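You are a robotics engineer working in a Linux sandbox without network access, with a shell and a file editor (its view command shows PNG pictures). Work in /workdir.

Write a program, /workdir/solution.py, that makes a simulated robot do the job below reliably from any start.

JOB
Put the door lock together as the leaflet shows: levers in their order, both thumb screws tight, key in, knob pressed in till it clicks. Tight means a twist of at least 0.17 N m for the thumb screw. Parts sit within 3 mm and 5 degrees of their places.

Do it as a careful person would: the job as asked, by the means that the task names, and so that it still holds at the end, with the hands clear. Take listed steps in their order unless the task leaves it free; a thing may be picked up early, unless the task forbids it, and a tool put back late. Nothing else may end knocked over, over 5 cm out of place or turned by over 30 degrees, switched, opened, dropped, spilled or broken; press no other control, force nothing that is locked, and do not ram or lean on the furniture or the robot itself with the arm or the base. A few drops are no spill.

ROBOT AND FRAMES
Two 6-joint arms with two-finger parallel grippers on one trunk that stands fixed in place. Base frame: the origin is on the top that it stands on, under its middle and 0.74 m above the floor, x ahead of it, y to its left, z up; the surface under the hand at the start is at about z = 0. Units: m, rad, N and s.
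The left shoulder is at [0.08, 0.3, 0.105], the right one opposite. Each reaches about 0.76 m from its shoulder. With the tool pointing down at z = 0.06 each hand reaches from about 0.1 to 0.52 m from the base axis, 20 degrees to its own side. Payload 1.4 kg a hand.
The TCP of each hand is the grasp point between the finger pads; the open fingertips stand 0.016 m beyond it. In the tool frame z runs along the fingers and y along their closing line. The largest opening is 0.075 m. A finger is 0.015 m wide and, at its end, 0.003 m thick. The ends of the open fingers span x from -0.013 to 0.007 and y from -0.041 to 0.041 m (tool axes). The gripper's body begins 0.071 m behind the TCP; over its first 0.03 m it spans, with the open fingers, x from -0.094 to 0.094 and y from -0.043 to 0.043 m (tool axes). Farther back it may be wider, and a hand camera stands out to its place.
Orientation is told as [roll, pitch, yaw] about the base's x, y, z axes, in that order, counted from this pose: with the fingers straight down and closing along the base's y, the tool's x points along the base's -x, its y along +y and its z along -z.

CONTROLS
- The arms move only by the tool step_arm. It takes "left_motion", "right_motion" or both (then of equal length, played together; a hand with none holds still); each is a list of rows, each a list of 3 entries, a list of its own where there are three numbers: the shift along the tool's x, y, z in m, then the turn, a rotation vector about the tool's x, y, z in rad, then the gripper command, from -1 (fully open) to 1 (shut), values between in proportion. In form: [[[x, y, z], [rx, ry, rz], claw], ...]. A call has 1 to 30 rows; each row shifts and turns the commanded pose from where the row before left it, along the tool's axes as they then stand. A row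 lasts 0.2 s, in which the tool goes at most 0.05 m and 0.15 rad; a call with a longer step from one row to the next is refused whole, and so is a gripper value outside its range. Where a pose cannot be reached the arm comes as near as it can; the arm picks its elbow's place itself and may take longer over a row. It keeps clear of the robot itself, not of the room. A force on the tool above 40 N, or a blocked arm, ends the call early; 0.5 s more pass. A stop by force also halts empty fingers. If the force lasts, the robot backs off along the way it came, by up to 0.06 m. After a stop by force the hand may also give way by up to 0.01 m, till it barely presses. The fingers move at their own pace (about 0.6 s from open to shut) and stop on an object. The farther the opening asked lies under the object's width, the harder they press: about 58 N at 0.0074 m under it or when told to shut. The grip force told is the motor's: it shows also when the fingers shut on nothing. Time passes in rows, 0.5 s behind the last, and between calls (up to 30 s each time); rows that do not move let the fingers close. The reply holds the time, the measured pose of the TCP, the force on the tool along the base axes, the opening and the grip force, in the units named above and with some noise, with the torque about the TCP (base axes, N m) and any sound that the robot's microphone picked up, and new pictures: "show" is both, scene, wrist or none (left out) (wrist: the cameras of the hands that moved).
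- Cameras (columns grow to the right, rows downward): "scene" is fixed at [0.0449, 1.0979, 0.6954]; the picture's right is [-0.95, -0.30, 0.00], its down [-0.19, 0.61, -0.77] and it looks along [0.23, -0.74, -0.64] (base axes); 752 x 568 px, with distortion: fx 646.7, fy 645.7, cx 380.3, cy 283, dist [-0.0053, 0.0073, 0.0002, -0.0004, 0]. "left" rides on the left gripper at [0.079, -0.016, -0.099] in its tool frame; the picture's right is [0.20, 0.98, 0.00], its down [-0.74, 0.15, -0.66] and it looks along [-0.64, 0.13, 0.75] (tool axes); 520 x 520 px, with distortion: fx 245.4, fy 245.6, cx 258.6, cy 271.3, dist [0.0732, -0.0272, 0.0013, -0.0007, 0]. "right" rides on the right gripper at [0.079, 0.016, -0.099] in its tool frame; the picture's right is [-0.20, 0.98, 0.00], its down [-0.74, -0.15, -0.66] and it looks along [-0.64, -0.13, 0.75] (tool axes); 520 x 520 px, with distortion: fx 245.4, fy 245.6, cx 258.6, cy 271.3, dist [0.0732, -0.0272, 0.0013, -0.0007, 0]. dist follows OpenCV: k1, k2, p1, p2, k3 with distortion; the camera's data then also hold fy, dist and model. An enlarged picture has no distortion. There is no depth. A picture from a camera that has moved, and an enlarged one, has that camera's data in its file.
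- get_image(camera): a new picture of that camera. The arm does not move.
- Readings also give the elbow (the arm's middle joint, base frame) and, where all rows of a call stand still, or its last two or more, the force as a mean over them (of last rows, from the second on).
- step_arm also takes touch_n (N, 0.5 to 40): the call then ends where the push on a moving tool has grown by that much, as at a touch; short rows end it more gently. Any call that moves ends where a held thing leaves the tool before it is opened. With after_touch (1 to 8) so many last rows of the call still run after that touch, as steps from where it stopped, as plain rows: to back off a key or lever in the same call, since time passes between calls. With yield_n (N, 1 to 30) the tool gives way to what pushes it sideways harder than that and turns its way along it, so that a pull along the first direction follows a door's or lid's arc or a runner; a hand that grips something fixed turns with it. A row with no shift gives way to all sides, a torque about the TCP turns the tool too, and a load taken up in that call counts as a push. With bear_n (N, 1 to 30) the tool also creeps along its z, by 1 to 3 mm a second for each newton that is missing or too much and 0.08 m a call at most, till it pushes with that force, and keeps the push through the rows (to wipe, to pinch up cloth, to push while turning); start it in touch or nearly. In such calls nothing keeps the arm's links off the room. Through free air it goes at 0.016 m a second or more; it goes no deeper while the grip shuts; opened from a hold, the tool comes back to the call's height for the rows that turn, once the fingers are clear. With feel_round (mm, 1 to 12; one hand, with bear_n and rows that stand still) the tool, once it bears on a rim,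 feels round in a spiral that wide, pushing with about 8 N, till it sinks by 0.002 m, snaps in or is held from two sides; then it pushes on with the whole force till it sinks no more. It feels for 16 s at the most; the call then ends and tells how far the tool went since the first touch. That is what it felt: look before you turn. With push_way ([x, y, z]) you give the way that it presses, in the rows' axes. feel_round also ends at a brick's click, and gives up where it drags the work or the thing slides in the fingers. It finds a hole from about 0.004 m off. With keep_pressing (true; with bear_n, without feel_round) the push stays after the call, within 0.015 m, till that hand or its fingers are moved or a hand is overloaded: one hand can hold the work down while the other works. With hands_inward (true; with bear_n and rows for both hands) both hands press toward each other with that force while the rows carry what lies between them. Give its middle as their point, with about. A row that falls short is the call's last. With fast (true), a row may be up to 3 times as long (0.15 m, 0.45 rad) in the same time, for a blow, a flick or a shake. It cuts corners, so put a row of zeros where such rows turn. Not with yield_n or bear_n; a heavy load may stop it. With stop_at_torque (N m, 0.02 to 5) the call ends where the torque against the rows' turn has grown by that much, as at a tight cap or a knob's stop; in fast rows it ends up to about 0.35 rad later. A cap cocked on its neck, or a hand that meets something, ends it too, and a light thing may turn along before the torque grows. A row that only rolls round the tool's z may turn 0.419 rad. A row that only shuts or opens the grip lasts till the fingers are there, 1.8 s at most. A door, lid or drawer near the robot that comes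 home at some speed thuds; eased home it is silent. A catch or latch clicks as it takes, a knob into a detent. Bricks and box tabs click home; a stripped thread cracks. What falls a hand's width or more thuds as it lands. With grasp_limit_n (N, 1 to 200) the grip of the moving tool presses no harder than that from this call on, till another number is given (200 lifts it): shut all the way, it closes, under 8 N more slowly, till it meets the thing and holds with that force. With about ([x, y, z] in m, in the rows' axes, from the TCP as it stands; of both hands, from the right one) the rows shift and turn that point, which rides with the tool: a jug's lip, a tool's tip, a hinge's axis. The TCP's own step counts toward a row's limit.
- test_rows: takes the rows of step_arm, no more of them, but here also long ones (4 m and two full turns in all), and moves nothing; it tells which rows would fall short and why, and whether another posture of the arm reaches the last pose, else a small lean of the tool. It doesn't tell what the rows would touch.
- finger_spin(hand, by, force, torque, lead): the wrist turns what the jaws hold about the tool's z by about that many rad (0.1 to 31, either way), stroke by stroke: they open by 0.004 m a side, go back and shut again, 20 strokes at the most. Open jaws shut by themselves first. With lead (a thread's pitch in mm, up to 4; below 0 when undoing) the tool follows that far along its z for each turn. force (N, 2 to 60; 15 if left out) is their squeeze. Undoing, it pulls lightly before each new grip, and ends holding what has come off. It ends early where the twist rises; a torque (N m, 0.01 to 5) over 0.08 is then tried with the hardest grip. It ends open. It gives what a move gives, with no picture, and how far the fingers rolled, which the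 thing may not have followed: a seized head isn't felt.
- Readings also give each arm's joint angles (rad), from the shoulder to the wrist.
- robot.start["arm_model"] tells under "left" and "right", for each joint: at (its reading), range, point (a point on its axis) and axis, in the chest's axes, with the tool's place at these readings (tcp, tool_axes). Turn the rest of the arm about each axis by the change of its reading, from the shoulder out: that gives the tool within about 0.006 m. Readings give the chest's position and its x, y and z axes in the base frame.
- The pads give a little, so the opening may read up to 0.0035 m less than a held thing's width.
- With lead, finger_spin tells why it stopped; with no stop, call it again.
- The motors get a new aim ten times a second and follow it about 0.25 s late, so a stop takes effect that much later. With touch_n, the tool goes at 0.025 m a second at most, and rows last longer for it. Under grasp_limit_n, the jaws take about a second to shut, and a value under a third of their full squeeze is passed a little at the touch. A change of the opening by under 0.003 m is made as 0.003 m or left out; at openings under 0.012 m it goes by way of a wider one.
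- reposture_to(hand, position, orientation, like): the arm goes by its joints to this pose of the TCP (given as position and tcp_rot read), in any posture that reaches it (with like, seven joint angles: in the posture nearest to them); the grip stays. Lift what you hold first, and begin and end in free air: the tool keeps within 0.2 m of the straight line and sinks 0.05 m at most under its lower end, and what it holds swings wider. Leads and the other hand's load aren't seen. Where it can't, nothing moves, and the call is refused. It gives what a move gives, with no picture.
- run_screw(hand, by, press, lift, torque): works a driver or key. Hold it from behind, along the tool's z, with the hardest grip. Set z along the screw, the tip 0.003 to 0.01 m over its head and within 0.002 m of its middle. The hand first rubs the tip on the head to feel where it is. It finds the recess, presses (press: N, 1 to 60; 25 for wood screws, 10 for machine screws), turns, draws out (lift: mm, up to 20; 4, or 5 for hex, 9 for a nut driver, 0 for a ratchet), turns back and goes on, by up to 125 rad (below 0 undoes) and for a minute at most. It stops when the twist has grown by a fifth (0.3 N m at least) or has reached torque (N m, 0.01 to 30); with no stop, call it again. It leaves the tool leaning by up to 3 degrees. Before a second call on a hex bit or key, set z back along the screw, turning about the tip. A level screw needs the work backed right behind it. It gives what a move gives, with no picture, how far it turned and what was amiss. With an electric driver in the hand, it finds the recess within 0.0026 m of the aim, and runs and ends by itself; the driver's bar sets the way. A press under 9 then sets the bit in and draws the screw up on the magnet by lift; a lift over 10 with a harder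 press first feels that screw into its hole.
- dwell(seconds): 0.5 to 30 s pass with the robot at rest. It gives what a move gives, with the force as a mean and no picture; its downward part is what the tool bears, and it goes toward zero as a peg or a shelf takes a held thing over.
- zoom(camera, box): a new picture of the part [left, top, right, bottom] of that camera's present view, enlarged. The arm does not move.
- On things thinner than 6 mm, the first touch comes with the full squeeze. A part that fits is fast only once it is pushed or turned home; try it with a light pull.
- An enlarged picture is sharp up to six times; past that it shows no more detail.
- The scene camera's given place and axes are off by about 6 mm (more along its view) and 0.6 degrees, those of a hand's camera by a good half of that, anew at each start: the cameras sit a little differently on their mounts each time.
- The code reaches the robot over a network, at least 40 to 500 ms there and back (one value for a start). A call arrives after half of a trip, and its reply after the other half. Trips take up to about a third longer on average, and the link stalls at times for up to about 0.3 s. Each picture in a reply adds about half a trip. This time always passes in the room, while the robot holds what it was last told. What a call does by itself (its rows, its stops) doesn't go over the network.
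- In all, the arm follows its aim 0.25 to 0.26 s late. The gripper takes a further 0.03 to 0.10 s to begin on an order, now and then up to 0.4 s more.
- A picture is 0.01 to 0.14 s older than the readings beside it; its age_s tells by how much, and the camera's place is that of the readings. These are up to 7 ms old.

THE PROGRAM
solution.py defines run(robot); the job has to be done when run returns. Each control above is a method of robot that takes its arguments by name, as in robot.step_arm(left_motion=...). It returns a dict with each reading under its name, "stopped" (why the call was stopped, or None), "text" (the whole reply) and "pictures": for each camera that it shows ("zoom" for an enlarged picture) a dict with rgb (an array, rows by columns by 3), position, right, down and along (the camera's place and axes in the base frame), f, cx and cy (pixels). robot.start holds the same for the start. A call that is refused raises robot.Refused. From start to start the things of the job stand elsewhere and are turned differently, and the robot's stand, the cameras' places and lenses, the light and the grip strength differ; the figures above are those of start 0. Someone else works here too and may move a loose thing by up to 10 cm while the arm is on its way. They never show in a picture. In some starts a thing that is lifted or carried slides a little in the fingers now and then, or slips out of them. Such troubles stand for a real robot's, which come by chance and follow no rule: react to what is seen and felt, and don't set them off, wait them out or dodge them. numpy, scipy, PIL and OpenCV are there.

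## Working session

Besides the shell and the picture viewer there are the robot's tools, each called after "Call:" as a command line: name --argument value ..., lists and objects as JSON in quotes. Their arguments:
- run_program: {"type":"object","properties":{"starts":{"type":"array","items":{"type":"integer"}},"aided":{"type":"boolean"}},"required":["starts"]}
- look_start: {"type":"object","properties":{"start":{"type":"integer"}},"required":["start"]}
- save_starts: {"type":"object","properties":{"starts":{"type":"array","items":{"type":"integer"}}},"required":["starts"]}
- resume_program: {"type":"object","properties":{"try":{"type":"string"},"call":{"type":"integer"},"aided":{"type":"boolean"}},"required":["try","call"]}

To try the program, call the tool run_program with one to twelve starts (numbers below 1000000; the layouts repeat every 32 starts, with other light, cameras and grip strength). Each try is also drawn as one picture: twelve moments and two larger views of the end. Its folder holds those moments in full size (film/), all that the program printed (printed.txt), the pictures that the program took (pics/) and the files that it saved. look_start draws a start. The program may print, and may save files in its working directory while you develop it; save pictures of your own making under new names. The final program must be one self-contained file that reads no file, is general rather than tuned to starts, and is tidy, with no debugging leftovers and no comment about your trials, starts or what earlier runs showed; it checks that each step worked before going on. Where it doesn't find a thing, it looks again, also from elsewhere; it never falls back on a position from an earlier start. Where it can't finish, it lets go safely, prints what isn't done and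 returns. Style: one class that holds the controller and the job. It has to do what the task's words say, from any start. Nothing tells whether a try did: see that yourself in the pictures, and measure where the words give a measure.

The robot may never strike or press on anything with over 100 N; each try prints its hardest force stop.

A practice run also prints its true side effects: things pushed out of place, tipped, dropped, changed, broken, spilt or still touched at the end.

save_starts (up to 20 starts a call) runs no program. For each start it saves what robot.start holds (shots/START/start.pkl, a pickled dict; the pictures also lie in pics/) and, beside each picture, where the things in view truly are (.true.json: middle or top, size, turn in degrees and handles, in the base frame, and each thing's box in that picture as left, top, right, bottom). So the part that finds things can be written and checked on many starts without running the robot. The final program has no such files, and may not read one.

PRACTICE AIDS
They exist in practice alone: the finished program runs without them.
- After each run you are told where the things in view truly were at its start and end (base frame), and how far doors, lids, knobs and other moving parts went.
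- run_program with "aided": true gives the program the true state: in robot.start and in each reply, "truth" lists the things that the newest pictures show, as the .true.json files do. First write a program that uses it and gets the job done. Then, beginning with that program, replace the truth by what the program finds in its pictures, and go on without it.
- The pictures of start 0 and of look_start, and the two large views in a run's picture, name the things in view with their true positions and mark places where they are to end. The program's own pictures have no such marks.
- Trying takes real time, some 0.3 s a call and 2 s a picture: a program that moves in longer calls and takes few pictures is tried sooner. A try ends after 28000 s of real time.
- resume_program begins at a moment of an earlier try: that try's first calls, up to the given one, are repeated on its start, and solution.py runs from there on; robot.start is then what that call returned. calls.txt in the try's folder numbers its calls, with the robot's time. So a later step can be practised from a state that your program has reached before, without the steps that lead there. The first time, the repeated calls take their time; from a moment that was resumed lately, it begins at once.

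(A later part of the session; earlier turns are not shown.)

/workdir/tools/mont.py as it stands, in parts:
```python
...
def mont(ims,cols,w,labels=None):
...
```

Call:
run_program --starts '[2,9,14,22]' --aided true

```text
start 2: the program ran to its end; ended at 1 s after 11 calls; force stops 0; side effects: none; picture: runs/005_start2/film.png
truly, at the start (base frame, m): latch bolt middle [0.465, 0.637, 0.022], turned 95.0 degrees; spindle follower middle [0.537, 0.197, 0.026], turned 121.0 degrees; coil spring middle [0.474, 0.199, 0.018], turned 108.0 degrees; dead bolt middle [0.234, 0.43, 0.022], turned 92.0 degrees; brass lock lever middle [0.36, 0.064, 0.023], turned -90.0 degrees; copper lock lever middle [0.25, 0.064, 0.023], turned -90.0 degrees; blued lock lever middle [0.305, 0.064, 0.023], turned -90.0 degrees; lock cover middle [0.475, 0.035, 0.03], turned -90.0 degrees; door key middle [0.255, 0.198, 0.05], turned -90.0 degrees; thumb screw middle [0.325, 0.433, 0.025], turned -28.0 degrees; thumb screw middle [0.502, 0.417, 0.025], turned -137.0 degrees; door knob middle [0.332, 0.602, 0.027], turned -128.0 degrees; striped cloth middle [0.676, -0.116, 0.026], its own corners [[0.608, -0.107, 0.001], [0.671, -0.235, 0.001], [0.654, -0.209, 0.057], [0.703, 0.046, 0.001]], 18% lying open; lock case middle [0.38, 0.25, 0.026], turned -90.0 degrees; lock parts board middle [0.38, 0.25, 0.026], turned -90.0 degrees
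truly, at the end (base frame, m): latch bolt middle [0.465, 0.637, 0.022], turned 95.0 degrees; spindle follower middle [0.537, 0.197, 0.026], turned 121.0 degrees; coil spring middle [0.474, 0.199, 0.018], turned 108.0 degrees; dead bolt middle [0.234, 0.43, 0.022], turned 92.0 degrees; brass lock lever middle [0.36, 0.064, 0.023], turned -90.0 degrees; copper lock lever middle [0.25, 0.064, 0.023], turned -90.0 degrees; blued lock lever middle [0.305, 0.064, 0.023], turned -90.0 degrees; lock cover middle [0.475, 0.035, 0.03], turned -90.0 degrees; door key middle [0.255, 0.198, 0.05], turned -90.0 degrees; thumb screw middle [0.325, 0.433, 0.025], turned -28.0 degrees; thumb screw middle [0.502, 0.417, 0.025], turned -137.0 degrees; door knob middle [0.332, 0.602, 0.027], turned -128.0 degrees; striped cloth middle [0.676, -0.116, 0.026], its own corners [[0.608, -0.107, 0.001], [0.671, -0.235, 0.001], [0.654, -0.209, 0.057], [0.703, 0.046, 0.001]], 18% lying open; lock case middle [0.38, 0.25, 0.026], turned -90.0 degrees; lock parts board middle [0.38, 0.25, 0.026], turned -90.0 degrees
/workdir/runs/005_start2 True 2
<class 'list'> [{'name': 'latch bolt', 'centre': [0.465, 0.637, 0.022], 'size': [0.135, 0.042, 0.019], 'yaw': 95.0, 'tilt': 0, 'foot_top_z': [0.012, 0.031]}, {'name': 'spindle follower', 'centre': [0.537, 0.197, 0.026], 'size': [0.026, 0.028, 0.028], 'yaw': 121.0, 'tilt': 0, 'foot_top_z': [0.012, 0.04]}, {'name': 'coil spring', 'centre': [0.474, 0.199, 0.018], 'size': [0.026, 0.011, 0.011], 'yaw': 108.0, 'tilt':
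6.354422330856323 11

start 9: the program ran to its end; ended at 4 s after 12 calls; force stops 0; side effects: none; picture: runs/005_start9/film.png
truly, at the start (base frame, m): latch bolt middle [0.435, 0.495, 0.022], turned -90.0 degrees; spindle follower middle [0.145, 0.472, 0.014], turned -124.0 degrees; coil spring middle [0.439, 0.285, 0.018], turned 49.0 degrees; dead bolt middle [0.25, 0.475, 0.022], turned -16.0 degrees; brass lock lever middle [0.31, 0.064, 0.023], turned -90.0 degrees; blued lock lever middle [0.255, 0.064, 0.023], turned -90.0 degrees; lock cover middle [0.425, 0.035, 0.03], turned -90.0 degrees; door key middle [0.205, 0.198, 0.05], turned -90.0 degrees; thumb screw middle [0.452, 0.395, 0.025], turned 52.0 degrees; thumb screw middle [0.19, 0.543, 0.025], turned -105.0 degrees; door knob middle [0.311, 0.662, 0.02], turned -88.0 degrees; lock case middle [0.33, 0.25, 0.026], turned -90.0 degrees; lock parts board middle [0.33, 0.25, 0.026], turned -90.0 degrees; door lock leaflet middle [0.608, 0.495, 0.133], turned -91.0 degrees; striped cloth middle [0.626, -0.116, 0.026], its own corners [[0.558, -0.107, 0.001], [0.621, -0.235, 0.001], [0.604, -0.209, 0.057], [0.653, 0.046, 0.001]], 18% lying open
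truly, at the end (base frame, m): latch bolt middle [0.435, 0.495, 0.022], turned -90.0 degrees; spindle follower middle [0.145, 0.472, 0.014], turned -124.0 degrees; coil spring middle [0.439, 0.285, 0.018], turned 49.0 degrees; dead bolt middle [0.25, 0.475, 0.022], turned -16.0 degrees; brass lock lever middle [0.31, 0.064, 0.023], turned -90.0 degrees; blued lock lever middle [0.255, 0.064, 0.023], turned -90.0 degrees; lock cover middle [0.425, 0.035, 0.03], turned -90.0 degrees; door key middle [0.205, 0.198, 0.05], turned -90.0 degrees; thumb screw middle [0.452, 0.395, 0.025], turned 52.0 degrees; thumb screw middle [0.19, 0.543, 0.025], turned -105.0 degrees; door knob middle [0.311, 0.662, 0.02], turned -88.0 degrees; lock case middle [0.33, 0.25, 0.026], turned -90.0 degrees; lock parts board middle [0.33, 0.25, 0.026], turned -90.0 degrees; door lock leaflet middle [0.608, 0.495, 0.133], turned -91.0 degrees; striped cloth middle [0.626, -0.116, 0.026], its own corners [[0.558, -0.107, 0.001], [0.621, -0.235, 0.001], [0.604, -0.209, 0.057], [0.653, 0.046, 0.001]], 18% lying open
/workdir/runs/005_start9 True 2
<class 'list'> [{'name': 'latch bolt', 'centre': [0.435, 0.495, 0.022], 'size': [0.135, 0.042, 0.019], 'yaw': -90.0, 'tilt': 0, 'foot_top_z': [0.012, 0.031]}, {'name': 'spindle follower', 'centre': [0.145, 0.472, 0.014], 'size': [0.026, 0.028, 0.028], 'yaw': -124.0, 'tilt': 0, 'foot_top_z': [0.0, 0.028]}, {'name': 'coil spring', 'centre': [0.439, 0.285, 0.018], 'size': [0.026, 0.011, 0.011], 'yaw': 49.0, 'tilt':
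8.638045310974121 12

start 14: the program ran to its end; ended at 3 s after 12 calls; force stops 0; side effects: none; picture: runs/005_start14/film.png
truly, at the start (base frame, m): latch bolt middle [0.191, 0.477, 0.022], turned 45.0 degrees; spindle follower middle [0.402, 0.374, 0.026], turned 62.0 degrees; coil spring middle [0.285, 0.376, 0.018], turned 162.0 degrees; dead bolt middle [0.232, 0.624, 0.022], turned -53.0 degrees; brass lock lever middle [0.31, 0.064, 0.023], turned -90.0 degrees; copper lock lever middle [0.2, 0.064, 0.023], turned -90.0 degrees; blued lock lever middle [0.255, 0.064, 0.023], turned -90.0 degrees; lock cover middle [0.425, 0.035, 0.03], turned -90.0 degrees; door key middle [0.205, 0.198, 0.05], turned -90.0 degrees; thumb screw middle [0.518, 0.25, 0.013], turned -145.0 degrees; thumb screw middle [0.448, 0.417, 0.025], turned 89.0 degrees; door knob middle [0.372, 0.62, 0.027], turned 93.0 degrees; lock case middle [0.33, 0.25, 0.026], turned -90.0 degrees; lock parts board middle [0.33, 0.25, 0.026], turned -90.0 degrees; striped cloth middle [0.626, -0.116, 0.026], its own corners [[0.558, -0.107, 0.001], [0.621, -0.235, 0.001], [0.604, -0.209, 0.057], [0.653, 0.046, 0.001]], 18% lying open; door lock leaflet middle [0.611, 0.533, 0.133], turned -88.0 degrees
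truly, at the end (base frame, m): latch bolt middle [0.191, 0.477, 0.022], turned 45.0 degrees; spindle follower middle [0.402, 0.374, 0.026], turned 62.0 degrees; coil spring middle [0.285, 0.376, 0.018], turned 162.0 degrees; dead bolt middle [0.232, 0.624, 0.022], turned -53.0 degrees; brass lock lever middle [0.31, 0.064, 0.023], turned -90.0 degrees; copper lock lever middle [0.2, 0.064, 0.023], turned -90.0 degrees; blued lock lever middle [0.255, 0.064, 0.023], turned -90.0 degrees; lock cover middle [0.425, 0.035, 0.03], turned -90.0 degrees; door key middle [0.205, 0.198, 0.05], turned -90.0 degrees; thumb screw middle [0.518, 0.25, 0.013], turned -145.0 degrees; thumb screw middle [0.448, 0.417, 0.025], turned 89.0 degrees; door knob middle [0.372, 0.62, 0.027], turned 93.0 degrees; lock case middle [0.33, 0.25, 0.026], turned -90.0 degrees; lock parts board middle [0.33, 0.25, 0.026], turned -90.0 degrees; striped cloth middle [0.626, -0.116, 0.026], its own corners [[0.558, -0.107, 0.001], [0.621, -0.235, 0.001], [0.604, -0.209, 0.057], [0.653, 0.046, 0.001]], 18% lying open; door lock leaflet middle [0.611, 0.533, 0.133], turned -88.0 degrees
/workdir/runs/005_start14 True 2
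<class 'list'> [{'name': 'latch bolt', 'centre': [0.191, 0.477, 0.022], 'size': [0.135, 0.042, 0.019], 'yaw': 45.0, 'tilt': 0, 'foot_top_z': [0.012, 0.031]}, {'name': 'spindle follower', 'centre': [0.402, 0.374, 0.026], 'size': [0.026, 0.028, 0.028], 'yaw': 62.0, 'tilt': 0, 'foot_top_z': [0.012, 0.04]}, {'name': 'coil spring', 'centre': [0.285, 0.376, 0.018], 'size': [0.026, 0.011, 0.011], 'yaw': 162.0, 'tilt': 
7.702807664871216 12

start 22: the program ran to its end; ended at 6 s after 12 calls; force stops 0; side effects: none; picture: runs/005_start22/film.png
truly, at the start (base frame, m): latch bolt middle [0.435, 0.495, 0.022], turned -90.0 degrees; spindle follower middle [0.301, 0.435, 0.026], turned 41.0 degrees; coil spring middle [0.422, 0.2, 0.018], turned -30.0 degrees; dead bolt middle [0.4, 0.705, 0.016], turned -115.0 degrees; brass lock lever middle [0.31, 0.064, 0.023], turned -90.0 degrees; copper lock lever middle [0.2, 0.064, 0.023], turned -90.0 degrees; blued lock lever middle [0.255, 0.064, 0.023], turned -90.0 degrees; lock cover middle [0.425, 0.035, 0.03], turned -90.0 degrees; door key middle [0.205, 0.198, 0.05], turned -90.0 degrees; thumb screw middle [0.483, 0.276, 0.025], turned -77.0 degrees; thumb screw middle [0.122, 0.374, 0.013], turned 101.0 degrees; door knob middle [0.315, 0.668, 0.02], turned -70.0 degrees; striped cloth middle [0.626, -0.116, 0.026], its own corners [[0.558, -0.107, 0.001], [0.621, -0.235, 0.001], [0.604, -0.209, 0.057], [0.653, 0.046, 0.001]], 18% lying open; lock case middle [0.33, 0.25, 0.026], turned -90.0 degrees; lock parts board middle [0.33, 0.25, 0.026], turned -90.0 degrees; door lock leaflet middle [0.614, 0.543, 0.133], turned -90.0 degrees
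truly, at the end (base frame, m): latch bolt middle [0.435, 0.495, 0.022], turned -90.0 degrees; spindle follower middle [0.301, 0.435, 0.026], turned 41.0 degrees; coil spring middle [0.422, 0.2, 0.018], turned -30.0 degrees; dead bolt middle [0.4, 0.705, 0.016], turned -115.0 degrees; brass lock lever middle [0.31, 0.064, 0.023], turned -90.0 degrees; copper lock lever middle [0.2, 0.064, 0.023], turned -90.0 degrees; blued lock lever middle [0.255, 0.064, 0.023], turned -90.0 degrees; lock cover middle [0.425, 0.035, 0.03], turned -90.0 degrees; door key middle [0.205, 0.198, 0.05], turned -90.0 degrees; thumb screw middle [0.483, 0.276, 0.025], turned -77.0 degrees; thumb screw middle [0.122, 0.374, 0.013], turned 101.0 degrees; door knob middle [0.315, 0.668, 0.02], turned -70.0 degrees; striped cloth middle [0.626, -0.116, 0.026], its own corners [[0.558, -0.107, 0.001], [0.621, -0.235, 0.001], [0.604, -0.209, 0.057], [0.653, 0.046, 0.001]], 18% lying open; lock case middle [0.33, 0.25, 0.026], turned -90.0 degrees; lock parts board middle [0.33, 0.25, 0.026], turned -90.0 degrees; door lock leaflet middle [0.614, 0.543, 0.133], turned -90.0 degrees
/workdir/runs/005_start22 True 2
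<class 'list'> [{'name': 'latch bolt', 'centre': [0.435, 0.495, 0.022], 'size': [0.135, 0.042, 0.019], 'yaw': -90.0, 'tilt': 0, 'foot_top_z': [0.012, 0.031]}, {'name': 'spindle follower', 'centre': [0.301, 0.435, 0.026], 'size': [0.026, 0.028, 0.028], 'yaw': 41.0, 'tilt': 0, 'foot_top_z': [0.012, 0.04]}, {'name': 'coil spring', 'centre': [0.422, 0.2, 0.018], 'size': [0.026, 0.011, 0.011], 'yaw': -30.0, 'tilt': 0
9.204173564910889 12
```

```bash
cd /workdir; ls runs; cat runs/*start9/printed.txt; ls runs/*start9
```

```text
002_start1
004_start1
005_start14
005_start2
005_start22
005_start9
/workdir/runs/005_start9 True 2
<class 'list'> [{'name': 'latch bolt', 'centre': [0.435, 0.495, 0.022], 'size': [0.135, 0.042, 0.019], 'yaw': -90.0, 'tilt': 0, 'foot_top_z': [0.012, 0.031]}, {'name': 'spindle follower', 'centre': [0.145, 0.472, 0.014], 'size': [0.026, 0.028, 0.028], 'yaw': -124.0, 'tilt': 0, 'foot_top_z': [0.0, 0.028]}, {'name': 'coil spring', 'centre': [0.439, 0.285, 0.018], 'size': [0.026, 0.011, 0.011], 'yaw': 49.0, 'tilt':
8.638045310974121 12
calls.txt
film
film.png
pics
printed.txt
solution.py
zooms.pkl
```

```bash
cd /workdir
mkdir -p dev; cat > dev/basic.py <<'E'
import numpy as np, pickle, json, time
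from scipy.spatial.transform import Rotation as Rot
R0=np.diag([-1.,1,-1])
def rpy2R(r): return Rot.from_euler('xyz',r).as_matrix()@R0
def R2rpy(R): return Rot.from_matrix(R@R0).as_euler('xyz')
def rv(v): return Rot.from_rotvec(v).as_matrix()
def vr(R): return Rot.from_matrix(R).as_rotvec()
class Arm:
    def __init__(s,robot,hand,log):
        s.r=robot; s.h=hand; s.log=log; s.last=robot.start; s.claw=-1
        s.p,s.R=s.meas()
    def meas(s):
        return np.array(s.last[s.h+'_position']),rpy2R(s.last[s.h+'_tcp_rot'])
    def rows(s,p,R,step=0.03,turn=0.12):
        w=vr(s.R.T@R); n=int(max(1,np.ceil(np.linalg.norm(p-s.p)/step),np.ceil(np.linalg.norm(w)/turn)))
        out=[];Rc=s.R
        for i in range(n):
            out.append([(Rc.T@(p-s.p)/n).tolist(),(w/n).tolist(),s.claw]); Rc=Rc@rv(w/n)
        return out
    def go(s,p,R,step=0.03,turn=0.12,hold=0,tag='',**kw):
        p=np.array(p,float)
        rows=s.rows(p,R,step,turn)+[[[0,0,0],[0,0,0],s.claw]]*hold
        for i in range(0,len(rows),30):
            s.last=s.r.step_arm(**{s.h+'_motion':rows[i:i+30]},**kw)
        s.p,s.R=p,R
        s.log.append(dict(tag=tag,hand=s.h,p=p,R=R,r={k:v for k,v in s.last.items() if k!='pictures'}))
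        return s.last
E
cat > solution.py <<'E'
import sys; sys.path.insert(0,'/workdir/dev')
from basic import *
def run(robot):
    log=[]; a=Arm(robot,'left',log)
    t0=time.time()
    a.go(a.p,a.R,tag='still'); print(a.last['text'])
    a.go(a.p,a.R,tag='still',hold=3)
    P=np.array([0.33,0.25,0.13])
    a.go(P,rpy2R([0,0,0]),tag='big')
    for i in range(3): a.go(P,a.R,tag='still')
    for ax in range(3):
        d=np.zeros(3); d[ax]=0.001
        for i in range(10): a.go(a.p+d,a.R,tag='+%d'%ax)
        for i in range(14): a.go(a.p-d,a.R,tag='-%d'%ax)
        a.go(P,a.R,tag='back')
    for ax in range(3):
        d=np.zeros(3); d[ax]=0.01
        for i in range(6): a.go(a.p,rv(d)@a.R,tag='+r%d'%ax)
        for i in range(9): a.go(a.p,rv(-d)@a.R,tag='-r%d'%ax)
        a.go(P,rpy2R([0,0,0]),tag='back')
    print(time.time()-t0)
    print(robot.test_rows(left_motion=[[[0.3,0,0],[0,0,0],-1],[[0,0,0],[0,0,3],-1]]))
    pickle.dump(log,open('log.pkl','wb'))
E
```

```text
(no output)
```

Call:
run_program --starts '[0]'

```text
start 0: the program ran to its end; ended at 107 s after 130 calls; force stops 0; side effects: none; picture: runs/006_start0/film.png
truly, at the start (base frame, m): latch bolt middle [0.148, 0.466, 0.018], turned -70.0 degrees; spindle follower middle [0.36, 0.486, 0.027], turned 157.0 degrees; coil spring middle [0.425, 0.239, 0.018], turned -123.0 degrees; dead bolt middle [0.362, 0.665, 0.01], turned 1.0 degrees; brass lock lever middle [0.31, 0.064, 0.023], turned -90.0 degrees; copper lock lever middle [0.2, 0.064, 0.023], turned -90.0 degrees; blued lock lever middle [0.255, 0.064, 0.023], turned -90.0 degrees; lock cover middle [0.425, 0.035, 0.03], turned -90.0 degrees; door key middle [0.205, 0.198, 0.05], turned -90.0 degrees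; thumb screw middle [0.408, 0.156, 0.025], turned 93.0 degrees; thumb screw middle [0.3, 0.462, 0.025], turned 45.0 degrees; door knob middle [0.335, 0.558, 0.028], turned -87.0 degrees; lock case middle [0.33, 0.25, 0.026], turned -90.0 degrees; lock parts board middle [0.33, 0.25, 0.026], turned -90.0 degrees; striped cloth middle [0.626, -0.116, 0.026], its own corners [[0.558, -0.107, 0.001], [0.621, -0.235, 0.001], [0.604, -0.209, 0.057], [0.653, 0.046, 0.001]], 18% lying open; door lock leaflet middle [0.6, 0.55, 0.133], turned -90.0 degrees
truly, at the end (base frame, m): latch bolt middle [0.148, 0.466, 0.018], turned -70.0 degrees; spindle follower middle [0.36, 0.486, 0.027], turned 157.0 degrees; coil spring middle [0.425, 0.239, 0.018], turned -123.0 degrees; dead bolt middle [0.362, 0.665, 0.01], turned 1.0 degrees; brass lock lever middle [0.31, 0.064, 0.023], turned -90.0 degrees; copper lock lever middle [0.2, 0.064, 0.023], turned -90.0 degrees; blued lock lever middle [0.255, 0.064, 0.023], turned -90.0 degrees; lock cover middle [0.425, 0.035, 0.03], turned -90.0 degrees; door key middle [0.205, 0.198, 0.05], turned -90.0 degrees; thumb screw middle [0.408, 0.156, 0.025], turned 93.0 degrees; thumb screw middle [0.3, 0.462, 0.025], turned 45.0 degrees; door knob middle [0.335, 0.558, 0.028], turned -87.0 degrees; lock case middle [0.33, 0.25, 0.026], turned -90.0 degrees; lock parts board middle [0.33, 0.25, 0.026], turned -90.0 degrees; striped cloth middle [0.626, -0.116, 0.026], its own corners [[0.558, -0.107, 0.001], [0.621, -0.235, 0.001], [0.604, -0.209, 0.057], [0.653, 0.046, 0.001]], 18% lying open; door lock leaflet middle [0.6, 0.55, 0.133], turned -90.0 degrees
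time: 0.8
left_position: [0.3972, 0.2942, 0.1141]
left_tcp_rot: [-0.01, 0.012, 0.002]
left_ft_force: [0.1, 0.2, 0.3]
left_mean force: [0.06, -0.47, 0.13]
left_wrist_torque: [0.06, -0.02, -0.01]
left_finger_gap: 0.075
left_grasp_force: 0.0
left_joint angles: [0.01, 0.44, 0.0, 1.333, 1.382, 1.56, 0.012]
left_elbow: [0.192, 0.2989, 0.3439]
right_position: [0.3983, -0.2944, 0.1216]
right_tcp_rot: [0.01, 0.021, -0.005]
right_ft_force: [0.7, 0.9, -0.3]
right_mean force: [0.1, 0.25, -0.29]
right_wrist_torque: [0.0, 0.0, -0.04]
right_finger_gap: 0.075
right_grasp_force: 0.1
right_joint angles: [0.01, 0.452, 0.0, 1.285, 1.424, 1.56, 0.016]
right_elbow: [0.195, -0.2989, 0.3419]
left joints allow a turn about the tool's z of: [2.094, -2.094]
chest position: [0.0001, -0.0001, 0.1051]
chest axes: [[1.0, 0.0, 0.0], [0.0, 1.0, 0.0], [0.0, 0.0, 1.0]]
63.648818254470825
{'stopped': None, 'text': "left hand would fall short: row 1, 2 (row 1: the arm would meet the robot's body; short by 0.105 m and 0.0 rad; no clear posture reaches the last pose from here)", 'left hand would fall short': "row 1, 2 (row 1: the arm would meet the robot's body; short by 0.105 m and 0.0 rad; no clear posture reaches the last pose from here)", 'pictures': {}}
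```

```bash
cd /workdir; cat > tools/showlog.py <<'E'
import sys; sys.path.insert(0,'/workdir/dev')
from basic import *
np.set_printoptions(precision=1,suppress=True,linewidth=200)
log=pickle.load(open(sys.argv[1],'rb'))
P=np.array([0.33,0.25,0.13])
for e in log:
    r=e['r'];h=e['hand']
    p=np.array(r[h+'_position']);R=rpy2R(r[h+'_tcp_rot'])
    f=lambda v:' '.join('%5.1f'%x for x in v)
    print('%-5s'%e['tag'],'c',f((e['p']-P)*1e3),'m',f((p-P)*1e3),'r',' '.join('%4d'%(x*1e3) for x in r[h+'_tcp_rot']),'q',' '.join('%d'%(x*1e3) for i,x in enumerate(r[h+'_joint angles']) if i!=2),'F',f(r[h+'_ft_force']))
E
python3 tools/showlog.py $(ls -d runs/*start0 | tail -1)/log.pkl | awk 'NR<=82 || NR%2==0'
```

```text
still c  67.2  44.2 -15.9 m  67.2  44.2 -15.9 r  -10   12    2 q 10 440 1333 1382 1560 12 F   0.1   0.2   0.3
still c  67.2  44.2 -15.9 m  67.2  44.2 -15.9 r  -10   12    2 q 10 440 1333 1382 1560 12 F  -0.5  -0.4  -0.2
big   c   0.0   0.0   0.0 m   1.6   0.7  -0.9 r   -9   19  -12 q 150 197 1595 1367 1560 138 F   5.0  -0.3   1.8
still c   0.0   0.0   0.0 m   2.5   0.3  -1.9 r   -7   17   -4 q 150 197 1599 1361 1560 148 F   5.3  -0.1   3.4
still c   0.0   0.0   0.0 m   2.5   0.3  -1.9 r   -7   16   -4 q 150 197 1599 1361 1560 148 F   5.7  -0.6   2.6
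still c   0.0   0.0   0.0 m   2.4   0.3  -1.9 r   -7   17   -4 q 150 197 1599 1361 1560 148 F   6.0  -0.7   2.8
+0    c   1.0   0.0   0.0 m   2.3   0.2  -2.0 r   -7   17   -4 q 150 197 1599 1361 1560 148 F   3.3   0.6   0.5
+0    c   2.0   0.0   0.0 m   2.3   0.2  -1.9 r   -7   17   -4 q 150 197 1599 1361 1560 148 F   2.7   0.3   0.5
+0    c   3.0   0.0   0.0 m   2.3   0.1  -2.0 r   -7   17   -4 q 152 197 1599 1361 1560 148 F   1.1   0.1  -0.6
+0    c   4.0   0.0   0.0 m   2.3   0.4  -2.0 r   -7   17   -4 q 150 197 1599 1361 1560 148 F   1.2  -0.2   0.2
+0    c   5.0   0.0   0.0 m   2.3   0.3  -2.0 r   -7   17   -4 q 150 197 1599 1361 1560 148 F  -1.1   1.0  -1.3
+0    c   6.0   0.0   0.0 m   2.4   0.5  -2.0 r   -7   17   -2 q 150 197 1599 1361 1562 148 F  -2.8   1.4  -2.7
+0    c   7.0   0.0   0.0 m   2.4   0.2  -2.0 r   -7   17   -4 q 152 197 1599 1361 1560 148 F  -4.0   1.4  -2.4
+0    c   8.0   0.0   0.0 m   2.6   0.6  -2.0 r   -7   17   -2 q 150 199 1599 1361 1562 148 F  -4.6   0.1  -3.9
+0    c   9.0   0.0   0.0 m   4.3   0.2  -0.3 r   -9   10   -3 q 150 199 1590 1361 1562 148 F  -4.8   2.4  -2.4
+0    c  10.0   0.0   0.0 m   5.5   0.4   0.5 r   -9    5   -2 q 150 199 1587 1361 1562 148 F  -5.6   1.7  -2.5
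-0    c   9.0   0.0   0.0 m   5.9   0.1   0.6 r   -9    5   -4 q 150 201 1585 1361 1562 148 F  -4.0   0.9  -3.4
-0    c   8.0   0.0   0.0 m   5.9  -0.1   0.6 r   -9    5   -4 q 152 199 1585 1361 1562 148 F  -2.8   0.6  -1.5
-0    c   7.0   0.0   0.0 m   5.8  -0.2   0.6 r   -9    3   -4 q 152 199 1585 1360 1562 148 F  -0.1  -0.2   0.7
-0    c   6.0   0.0   0.0 m   5.6  -0.2   0.7 r   -9    3   -4 q 152 199 1585 1361 1562 148 F   0.5   0.2   0.4
-0    c   5.0   0.0   0.0 m   5.6  -0.1   0.8 r   -9    3   -4 q 152 199 1585 1361 1562 148 F   1.9   0.8   1.3
-0    c   4.0   0.0   0.0 m   5.6  -0.3   0.8 r   -9    3   -4 q 152 199 1585 1361 1562 148 F   4.0   0.4   2.3
-0    c   3.0   0.0   0.0 m   5.2  -0.3   0.5 r   -9    5   -4 q 152 199 1587 1361 1562 148 F   5.3   0.1   2.7
-0    c   2.0   0.0   0.0 m   3.9   0.1  -0.9 r   -7   12   -4 q 152 199 1593 1361 1562 148 F   5.0  -0.8   1.6
-0    c   1.0   0.0   0.0 m   3.5   0.1  -1.3 r   -7   14   -4 q 152 199 1595 1361 1562 148 F   5.5  -0.5   1.5
-0    c   0.0   0.0   0.0 m   1.8   0.4  -1.9 r   -7   16   -4 q 152 195 1600 1361 1562 148 F   5.9  -0.3   2.5
-0    c  -1.0   0.0   0.0 m   1.2   0.4  -1.8 r   -7   17   -4 q 152 194 1604 1361 1562 148 F   6.7  -0.4   1.8
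-0    c  -2.0   0.0   0.0 m  -0.5   0.6  -1.8 r   -7   19   -4 q 152 187 1611 1360 1562 148 F   5.4  -0.8   2.9
-0    c  -3.0   0.0   0.0 m  -1.0   0.5  -1.9 r   -7   19   -2 q 152 187 1613 1360 1562 150 F   6.3   0.3   1.7
-0    c  -4.0   0.0   0.0 m  -2.2   0.5  -2.2 r   -7   19   -2 q 154 183 1618 1360 1562 152 F   6.3   0.0   2.9
back  c   0.0   0.0   0.0 m  -2.2   0.6  -2.3 r   -7   19   -2 q 152 183 1618 1360 1562 152 F   0.8   1.2  -0.4
+1    c   0.0   1.0   0.0 m  -2.3   0.9  -2.3 r   -7   19    0 q 152 183 1618 1360 1562 150 F   0.3   0.2  -0.3
+1    c   0.0   2.0   0.0 m  -2.1   1.0  -2.3 r   -7   19    0 q 152 183 1618 1360 1562 150 F   1.2  -0.4   0.2
+1    c   0.0   3.0   0.0 m  -1.7   1.9  -2.2 r   -7   19    2 q 148 183 1618 1360 1562 150 F  -0.1  -0.2  -0.5
+1    c   0.0   4.0   0.0 m  -1.6   2.1  -2.2 r   -7   19    2 q 147 183 1618 1360 1562 150 F   0.1  -0.1  -1.4
+1    c   0.0   5.0   0.0 m  -1.5   2.3  -2.2 r   -7   19    4 q 147 183 1618 1360 1562 150 F  -0.1  -1.5  -0.1
+1    c   0.0   6.0   0.0 m  -1.6   3.0  -2.2 r   -7   19    2 q 145 183 1618 1360 1562 147 F   1.8  -1.5   1.1
+1    c   0.0   7.0   0.0 m  -1.4   3.4  -2.4 r   -7   19    2 q 143 183 1618 1360 1562 145 F   1.7  -2.1   0.0
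+1    c   0.0   8.0   0.0 m  -1.3   5.3  -2.2 r   -7   19    2 q 136 183 1618 1360 1562 140 F   3.1  -1.9   1.6
+1    c   0.0   9.0   0.0 m  -1.3   5.4  -2.2 r   -7   19    2 q 136 183 1618 1360 1562 138 F   3.6  -1.8   0.9
+1    c   0.0  10.0   0.0 m  -1.0   7.0  -2.2 r   -7   19    4 q 131 183 1618 1360 1562 134 F   2.0  -1.1   1.2
-1    c   0.0   9.0   0.0 m  -1.0   7.0  -2.2 r   -7   19    2 q 131 183 1618 1358 1562 134 F   1.0  -1.3   0.1
-1    c   0.0   8.0   0.0 m  -1.1   6.7  -2.2 r   -7   19    2 q 133 182 1618 1358 1562 134 F   3.6  -0.9   1.0
-1    c   0.0   7.0   0.0 m  -1.1   6.6  -2.2 r   -7   19    2 q 133 182 1618 1358 1562 134 F   2.5  -0.3   0.8
-1    c   0.0   6.0   0.0 m  -1.2   5.9  -2.1 r   -7   19    0 q 136 182 1618 1358 1562 134 F   3.3   1.2   1.0
-1    c   0.0   5.0   0.0 m  -1.3   5.4  -2.1 r   -7   19   -2 q 138 182 1618 1358 1562 134 F   2.7   0.5   0.3
-1    c   0.0   4.0   0.0 m  -1.3   5.2  -2.2 r   -7   19   -2 q 138 182 1618 1358 1562 136 F   0.9   0.5  -0.6
-1    c   0.0   3.0   0.0 m  -1.3   5.0  -2.2 r   -7   19    0 q 138 182 1618 1358 1562 138 F   0.5   0.2   1.2
-1    c   0.0   2.0   0.0 m  -1.5   3.4  -2.2 r   -7   19    0 q 143 182 1618 1358 1562 143 F   0.7   2.3  -0.1
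-1    c   0.0   1.0   0.0 m  -1.6   3.1  -2.2 r   -7   18    0 q 145 182 1618 1358 1562 143 F   0.5   1.6  -0.3
-1    c   0.0   0.0   0.0 m  -1.9   1.7  -2.2 r   -7   18   -1 q 148 182 1618 1358 1562 148 F   1.3   1.9   0.0
-1    c   0.0  -1.0   0.0 m  -1.7   0.6  -2.0 r   -7   18   -1 q 152 182 1618 1358 1562 152 F   0.0   0.7  -0.6
-1    c   0.0  -2.0   0.0 m  -2.2  -0.4  -2.0 r   -7   18    0 q 155 182 1618 1358 1562 155 F   0.2   1.9  -0.3
-1    c   0.0  -3.0   0.0 m  -2.2  -1.4  -2.0 r   -7   18    0 q 159 182 1618 1358 1562 159 F   1.3   1.0  -0.5
-1    c   0.0  -4.0   0.0 m  -2.5  -2.2  -2.0 r   -7   18    0 q 162 182 1618 1358 1562 162 F   0.6   0.7  -1.4
back  c   0.0   0.0   0.0 m  -2.0  -1.2  -1.9 r   -7   17    4 q 159 182 1618 1358 1562 161 F   0.8  -0.2  -1.3
+2    c   0.0   0.0   1.0 m  -2.1  -0.7  -1.8 r   -5   17    5 q 157 182 1618 1360 1562 161 F  -0.6   0.1  -2.6
+2    c   0.0   0.0   2.0 m  -2.3  -1.1  -1.7 r   -5   19    4 q 157 182 1618 1360 1562 161 F  -0.1  -0.2  -1.1
+2    c   0.0   0.0   3.0 m  -2.2  -1.0  -1.6 r   -5   19    4 q 157 182 1616 1360 1562 161 F  -0.2  -0.1  -3.1
+2    c   0.0   0.0   4.0 m  -2.3  -0.9  -1.6 r   -5   19    4 q 157 182 1616 1361 1562 161 F  -3.3   0.2  -3.0
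+2    c   0.0   0.0   5.0 m  -1.8  -1.1  -0.6 r   -7   16    3 q 157 182 1611 1363 1562 161 F  -3.2   1.4  -2.9
+2    c   0.0   0.0   6.0 m  -2.6  -0.7  -0.2 r   -5   19    3 q 157 182 1611 1367 1562 161 F  -2.4   0.9  -2.9
+2    c   0.0   0.0   7.0 m  -1.7  -1.1   2.2 r   -7   14    3 q 157 182 1602 1372 1562 161 F  -1.4   0.4  -3.0
+2    c   0.0   0.0   8.0 m  -2.1  -1.0   2.9 r   -5   17    5 q 157 182 1599 1377 1562 161 F  -3.1  -0.3  -3.0
+2    c   0.0   0.0   9.0 m  -1.3  -1.0   4.5 r   -7   14    4 q 157 182 1592 1381 1562 161 F  -3.2   0.3  -3.2
+2    c   0.0   0.0  10.0 m  -1.2  -1.2   6.3 r   -7   12    3 q 157 182 1585 1388 1562 161 F  -3.2  -0.2  -2.9
-2    c   0.0   0.0   9.0 m  -1.0  -1.1   6.6 r   -7   12    3 q 157 182 1583 1388 1562 161 F  -1.8  -0.2  -2.6
-2    c   0.0   0.0   8.0 m  -0.7  -1.2   6.5 r   -7   10    3 q 157 182 1583 1386 1562 161 F   1.2  -0.5   1.1
-2    c   0.0   0.0   7.0 m  -0.8  -1.2   6.5 r   -7   10    3 q 157 182 1583 1386 1562 161 F   2.0  -0.5   0.3
-2    c   0.0   0.0   6.0 m  -0.5  -1.2   6.5 r   -7   10    3 q 157 182 1583 1386 1562 161 F   1.8   0.4   0.1
-2    c   0.0   0.0   5.0 m  -0.2  -1.3   6.4 r   -7    9    4 q 157 182 1583 1384 1562 161 F   2.1  -0.6   2.3
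-2    c   0.0   0.0   4.0 m   0.4  -1.1   5.8 r   -7    5    5 q 155 182 1585 1381 1562 161 F   4.0  -1.7   2.0
-2    c   0.0   0.0   3.0 m   0.4  -1.0   4.3 r   -7    5    5 q 155 182 1592 1374 1562 161 F   3.3  -1.0   2.2
-2    c   0.0   0.0   2.0 m   1.2  -1.6   3.6 r   -9    4    4 q 157 182 1593 1368 1562 161 F   2.7  -0.4   1.7
-2    c   0.0   0.0   1.0 m   0.6  -1.5   2.1 r   -7    5    4 q 157 182 1600 1365 1562 161 F   3.8  -0.3   2.7
-2    c   0.0   0.0   0.0 m   1.1  -1.3   1.9 r   -9    4    4 q 155 182 1600 1361 1562 161 F   3.1  -0.5   2.5
-2    c   0.0   0.0  -1.0 m   1.3  -1.1   1.1 r   -9    4    5 q 155 182 1604 1358 1562 161 F   3.4  -1.5   2.3
-2    c   0.0   0.0  -2.0 m   0.4  -1.0  -1.5 r   -7    7    4 q 157 182 1614 1353 1562 161 F   2.7  -0.9   2.0
-2    c   0.0   0.0  -3.0 m   0.8  -1.5  -1.8 r   -7    5    4 q 157 182 1616 1349 1562 161 F   3.5  -0.8   2.8
-2    c   0.0   0.0  -4.0 m   0.7  -1.1  -2.0 r   -7    5    4 q 157 182 1616 1347 1562 161 F   3.3  -1.6   2.1
back  c   0.0   0.0   0.0 m   0.6  -1.3  -2.0 r   -7    7    3 q 157 182 1616 1349 1562 161 F  -0.1  -0.1  -0.2
+r0   c   0.0   0.0   0.0 m   0.5  -1.1  -1.9 r   -5    7    4 q 159 182 1616 1349 1566 161 F   1.0   0.2   0.4
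+r0   c   0.0   0.0   0.0 m   0.5   1.3  -1.8 r   16    3    2 q 162 182 1616 1351 1587 162 F  -0.4   1.3  -1.5
+r0   c   0.0   0.0   0.0 m   0.1   0.7  -1.8 r   37    4   -3 q 175 182 1616 1353 1607 173 F  -1.4   1.0  -1.8
-r0   c   0.0   0.0   0.0 m  -0.1   0.8  -1.8 r   47    2   -3 q 180 182 1616 1354 1616 176 F  -1.9   0.9  -1.8
-r0   c   0.0   0.0   0.0 m   0.0   0.9  -1.9 r   40    2    0 q 176 182 1616 1353 1609 175 F  -0.5   0.4  -0.8
-r0   c   0.0   0.0   0.0 m  -0.6  -1.0  -2.0 r   24    5    2 q 173 182 1616 1354 1593 175 F  -0.6  -0.9  -1.4
-r0   c   0.0   0.0   0.0 m  -0.1  -1.1  -1.6 r    7    5    4 q 164 180 1616 1353 1576 168 F   3.1  -2.7   0.7
-r0   c   0.0   0.0   0.0 m  -0.1  -0.2  -1.6 r  -14    9    4 q 150 180 1616 1353 1555 154 F   1.0  -1.3   0.7
+r1   c   0.0   0.0   0.0 m  -0.6  -0.5  -1.6 r  -10   11    0 q 154 182 1616 1354 1559 154 F  -2.8   0.2  -1.8
+r1   c   0.0   0.0   0.0 m  -2.3  -0.3  -0.5 r   -9   23    0 q 154 185 1609 1368 1559 154 F  -5.8   0.8  -3.6
+r1   c   0.0   0.0   0.0 m  -2.3   0.0   0.6 r   -5   40    2 q 152 201 1588 1389 1559 154 F  -6.4   0.8  -2.7
-r1   c   0.0   0.0   0.0 m  -1.6  -0.3   0.2 r   -4   54    0 q 154 216 1576 1401 1559 154 F  -0.7   0.0  -0.5
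-r1   c   0.0   0.0   0.0 m   0.1  -0.9  -0.5 r   -5   45    0 q 154 216 1576 1395 1559 154 F   3.4  -0.8   0.3
-r1   c   0.0   0.0   0.0 m   1.2  -0.4  -1.7 r   -4   33    0 q 154 209 1588 1377 1562 154 F   6.1  -0.9   2.1
-r1   c   0.0   0.0   0.0 m   0.3   0.0  -2.1 r   -2   10   -2 q 155 185 1613 1354 1567 154 F   5.5  -0.4   2.7
-r1   c   0.0   0.0   0.0 m   0.9   0.0  -1.8 r   -1   -9   -2 q 157 169 1627 1335 1569 154 F   5.5  -0.1   2.3
+r2   c   0.0   0.0   0.0 m  -0.2   1.2  -1.7 r   -3   -2    2 q 154 171 1627 1342 1569 154 F  -1.6   0.1  -0.6
+r2   c   0.0   0.0   0.0 m  -0.1   0.8  -1.6 r   -4   -2   19 q 152 171 1627 1342 1569 171 F  -1.5  -0.1  -2.1
+r2   c   0.0   0.0   0.0 m   0.1   0.4  -1.5 r   -4   -2   33 q 152 171 1627 1342 1569 185 F  -1.6   0.3  -0.7
-r2   c   0.0   0.0   0.0 m   0.3  -0.2  -1.7 r   -3   -3   45 q 150 169 1627 1340 1569 195 F   0.4  -0.3  -0.1
-r2   c   0.0   0.0   0.0 m   0.1  -0.4  -1.6 r   -3   -4   42 q 152 169 1627 1342 1569 194 F   0.4  -0.7  -1.2
-r2   c   0.0   0.0   0.0 m   0.0  -0.5  -1.6 r   -4   -4   25 q 154 169 1627 1342 1569 178 F   0.7  -0.6  -1.1
-r2   c   0.0   0.0   0.0 m   0.0   0.2  -1.5 r   -3   -3    3 q 155 169 1627 1342 1569 159 F  -1.0  -0.3  -0.4
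-r2   c   0.0   0.0   0.0 m   0.0   0.9  -1.5 r   -3   -4  -14 q 155 171 1625 1342 1569 141 F  -2.4   0.4  -1.1
```

```bash
cd /workdir; cat > tools/parts.py <<'E'
import sys,pickle,cv2,numpy as np
sys.path.insert(0,'tools'); from mont import mont
names=sys.argv[1].split(','); half=int(sys.argv[2]); w=int(sys.argv[3])
ims=[];lab=[]
for n in names:
  for s in (2,9,14,22):
    things,out=pickle.load(open(f'runs/005_start{s}/zooms.pkl','rb'))
    for t,p in out:
        if n in t['name']:
            d=np.array(t['centre'])-p['position']; z=d@p['along']
            c=np.array([p['cx']+p['f']*(d@p['right'])/z, p['cy']+p['f']*(d@p['down'])/z])
            im=cv2.getRectSubPix(p['rgb'][...,::-1].copy(),(2*half,2*half),tuple(c))
            ims.append(cv2.resize(im,(w,w),interpolation=cv2.INTER_CUBIC)); lab.append(f"{s} yaw {t['yaw']}"); break
cv2.imwrite('view/m.jpg',mont(ims,4,w,lab))
E
python3 tools/parts.py follower,spring,screw 110 330
```

```text
(no output)
```

View /workdir/view/m.jpg

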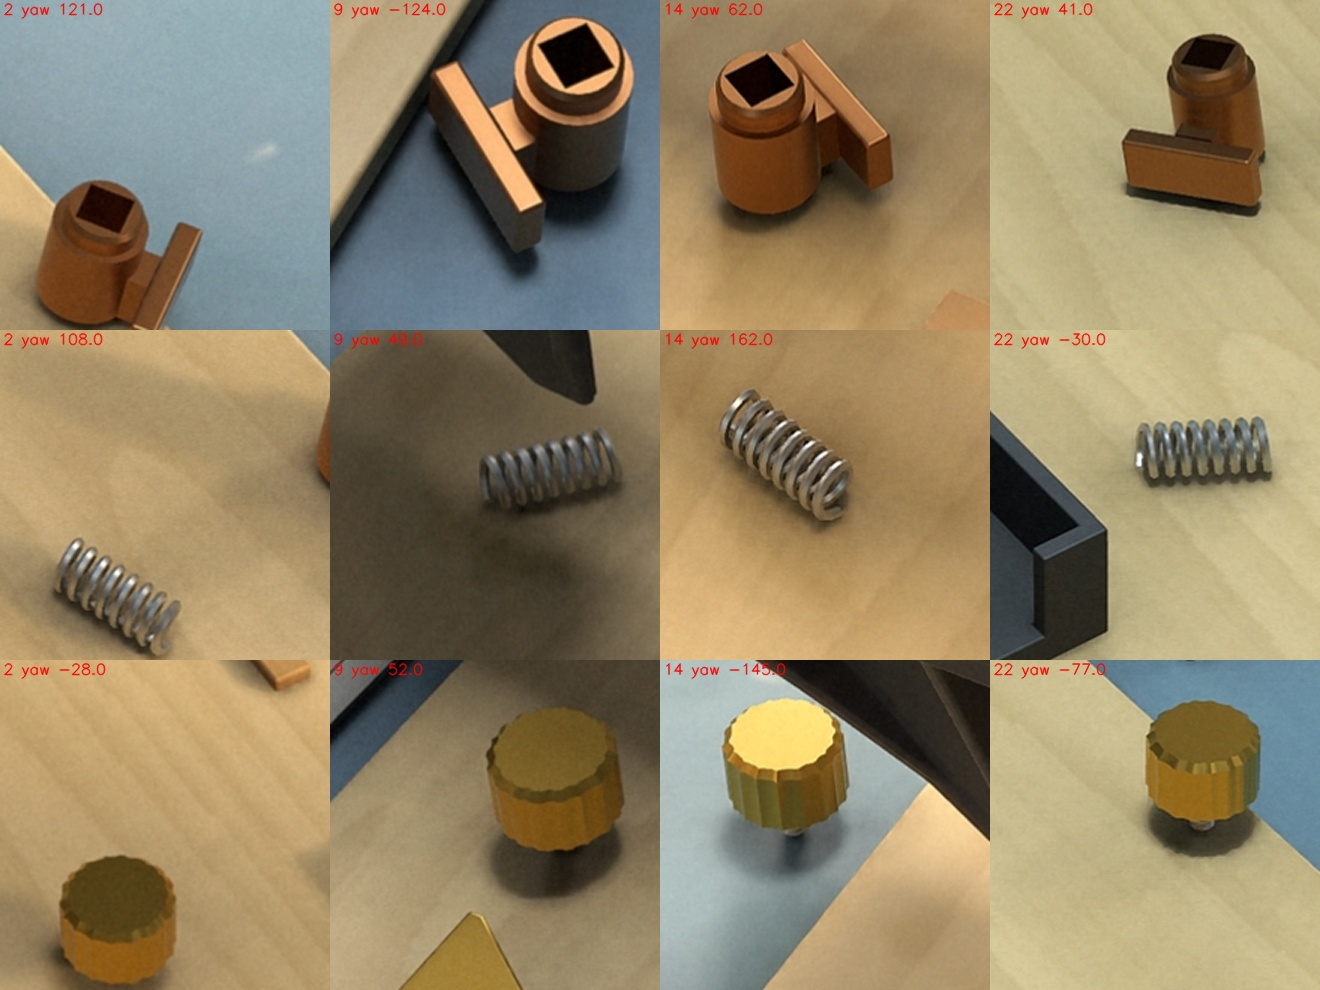

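```bash
cd /workdir; cat >> dev/basic.py <<'E'
class Kin:
    def __init__(s,start,hand):
        m=start['arm_model'][hand]; k=[0,1,3,4,5,6]
        s.at=np.array(m['at'])[k]; s.rng=np.array(m['range'])[k]
        ch=np.array(start['chest position'])
        s.pt=np.array(m['point'])[k]+ch; ax=np.array(m['axis'])[k]; s.ax=ax/np.linalg.norm(ax,axis=1)[:,None]
        s.tcp=np.array(m['tcp'])+ch; u,_,v=np.linalg.svd(np.array(m['tool_axes']).T); s.R=u@v
    def fk(s,q,jac=False):
        R=np.eye(3);t=np.zeros(3);A=[];P=[]
        for a,p,d in zip(s.ax,s.pt,q-s.at):
            A.append(R@a);P.append(R@p+t)
            r=rv(a*d); t=t+R@(p-r@p); R=R@r
        p=R@s.tcp+t
        if jac: A=np.array(A); return p,R@s.R,np.vstack([np.cross(A,p-np.array(P)).T,A.T])
        return p,R@s.R
    def ik(s,p,R,q=None):
        if q is None:
            a=np.arctan2(p[1]-s.pt[0,1],p[0]-s.pt[0,0])*s.ax[0,2]
            y=np.arctan2(-R[1,0],-R[0,0])*s.ax[0,2]
            q=np.array([a,.4,1.5,1.2,1.57,np.clip((y-a+np.pi)%(2*np.pi)-np.pi,-2,2)*-1])
        for i in range(60):
            pp,RR,J=s.fk(q,True); e=np.r_[p-pp,vr(R@RR.T)]
            if np.abs(e).max()<1e-6: break
            d=J.T@np.linalg.solve(J@J.T+1e-5*np.eye(6),e); d*=min(1,.4/np.abs(d).max())
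            q=np.clip(q+d,s.rng[:,0],s.rng[:,1])
        return q,np.abs(e).max()<1e-4
def qof(r,h): return np.array(r[h+'_joint angles'])[[0,1,3,4,5,6]]
E
cat > tools/t1.py <<'E'
import sys; sys.path.insert(0,'/workdir/dev')
from basic import *
np.set_printoptions(precision=4,suppress=True,linewidth=200)
st=pickle.load(open('shots/0/start.pkl','rb')); K=Kin(st,'left')
log=pickle.load(open('runs/006_start0/log.pkl','rb'))
E=[];D=[]
for e in log:
    r=e['r'];q=qof(r,'left');p,R=K.fk(q)
    E.append(np.r_[p-r['left_position'],vr(R@rpy2R(r['left_tcp_rot']).T)])
    qc,ok=K.ik(e['p'],e['R'],q); D.append(qc-q)
print(np.mean(E,0),np.std(E,0)); D=np.array(D)[2:]; print(np.percentile(D,[0,3,10,50,90,97,100],axis=0))
q0=np.array([0,0,np.pi/2,np.pi/2,np.pi/2,0]); 
R=np.eye(3);t=np.zeros(3)
for a,p,d in zip(K.ax,K.pt,q0-K.at):
    print(R@a,R@p+t); r=rv(a*d); t=t+R@(p-r@p); R=R@r
print(K.fk(q0))
for r in (0.06,0.08,0.1,0.13,0.16,0.2,0.25,0.3,0.35,0.4,0.45,0.5,0.55):
    zs=[z for z in np.arange(0,0.35,0.01) if K.ik(np.array([0.06+r,0.3,z]),R0)[1]]
    print(r,(min(zs),max(zs)) if zs else None, K.ik(np.array([0.06+r,0.3,0.03]),R0)[0])
E
python3 tools/t1.py
```

```text
[ 0.     -0.      0.0001  0.0003  0.0005  0.0002] [0.0002 0.0002 0.0002 0.0009 0.0011 0.001 ]
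[[-0.0132 -0.0261 -0.0212 -0.0163 -0.0162 -0.0155]
 [-0.0072 -0.0234 -0.0176 -0.0143 -0.0126 -0.0117]
 [-0.0021 -0.0213 -0.0135 -0.0111  0.0018 -0.0081]
 [ 0.0028 -0.0077 -0.0003 -0.0066  0.0088  0.0029]
 [ 0.0078  0.0038  0.0168  0.0089  0.0108  0.0105]
 [ 0.0092  0.0127  0.0178  0.0107  0.0135  0.0145]
 [ 0.0113  0.0184  0.0218  0.0122  0.0147  0.0197]]
[ 0.  0. -1.] [0.0601 0.2999 0.0642]
[-0.0001  1.      0.    ] [0.0801 0.2999 0.1051]
[-0.0001  1.     -0.    ] [0.0801 0.2998 0.3691]
[-0.0001  1.      0.    ] [0.3251 0.2999 0.4292]
[ 1.      0.0001 -0.0001] [0.3646 0.2999 0.3551]
[0. 0. 1.] [0.3251 0.2999 0.3198]
(array([0.2811, 0.2999, 0.1889]), array([[-1.    , -0.0001, -0.    ],
       [-0.0001,  1.    , -0.    ],
       [ 0.    , -0.    , -1.    ]]))
0.06 (np.float64(0.0), np.float64(0.12)) [-0.0007 -0.6751  2.6489  1.1678  1.5708 -0.0008]
0.08 (np.float64(0.0), np.float64(0.13)) [-0.0006 -0.5665  2.6077  1.1004  1.5708 -0.0007]
0.1 (np.float64(0.0), np.float64(0.14)) [-0.0005 -0.4641  2.5599  1.0458  1.5708 -0.0006]
0.13 (np.float64(0.0), np.float64(0.16)) [-0.0004 -0.3218  2.4775  0.9858  1.5708 -0.0005]
0.16 (np.float64(0.0), np.float64(0.17)) [-0.0003 -0.1912  2.384   0.9487  1.5708 -0.0004]
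0.2 (np.float64(0.0), np.float64(0.17)) [-0.0002 -0.0312  2.2441  0.9286  1.5708 -0.0003]
0.25 (np.float64(0.0), np.float64(0.17)) [-0.0002  0.1541  2.046   0.9414  1.5708 -0.0003]
0.3 (np.float64(0.0), np.float64(0.16)) [-0.0001  0.3325  1.8195  0.9895  1.5708 -0.0002]
0.35 (np.float64(0.0), np.float64(0.14)) [-0.0001  0.5151  1.5548  1.0716  1.5708 -0.0002]
0.4 (np.float64(0.0), np.float64(0.11)) [-0.0001  0.7189  1.2253  1.1973  1.5708 -0.0002]
0.45 (np.float64(0.0), np.float64(0.05)) [-0.0001  1.0039  0.7144  1.4233  1.5708 -0.0002]
0.5 None [-0.0001  1.3591  0.0349  1.5359  1.5708 -0.0002]
0.55 None [-0.      1.3851  0.0349  1.5359  1.5708 -0.0001]
```

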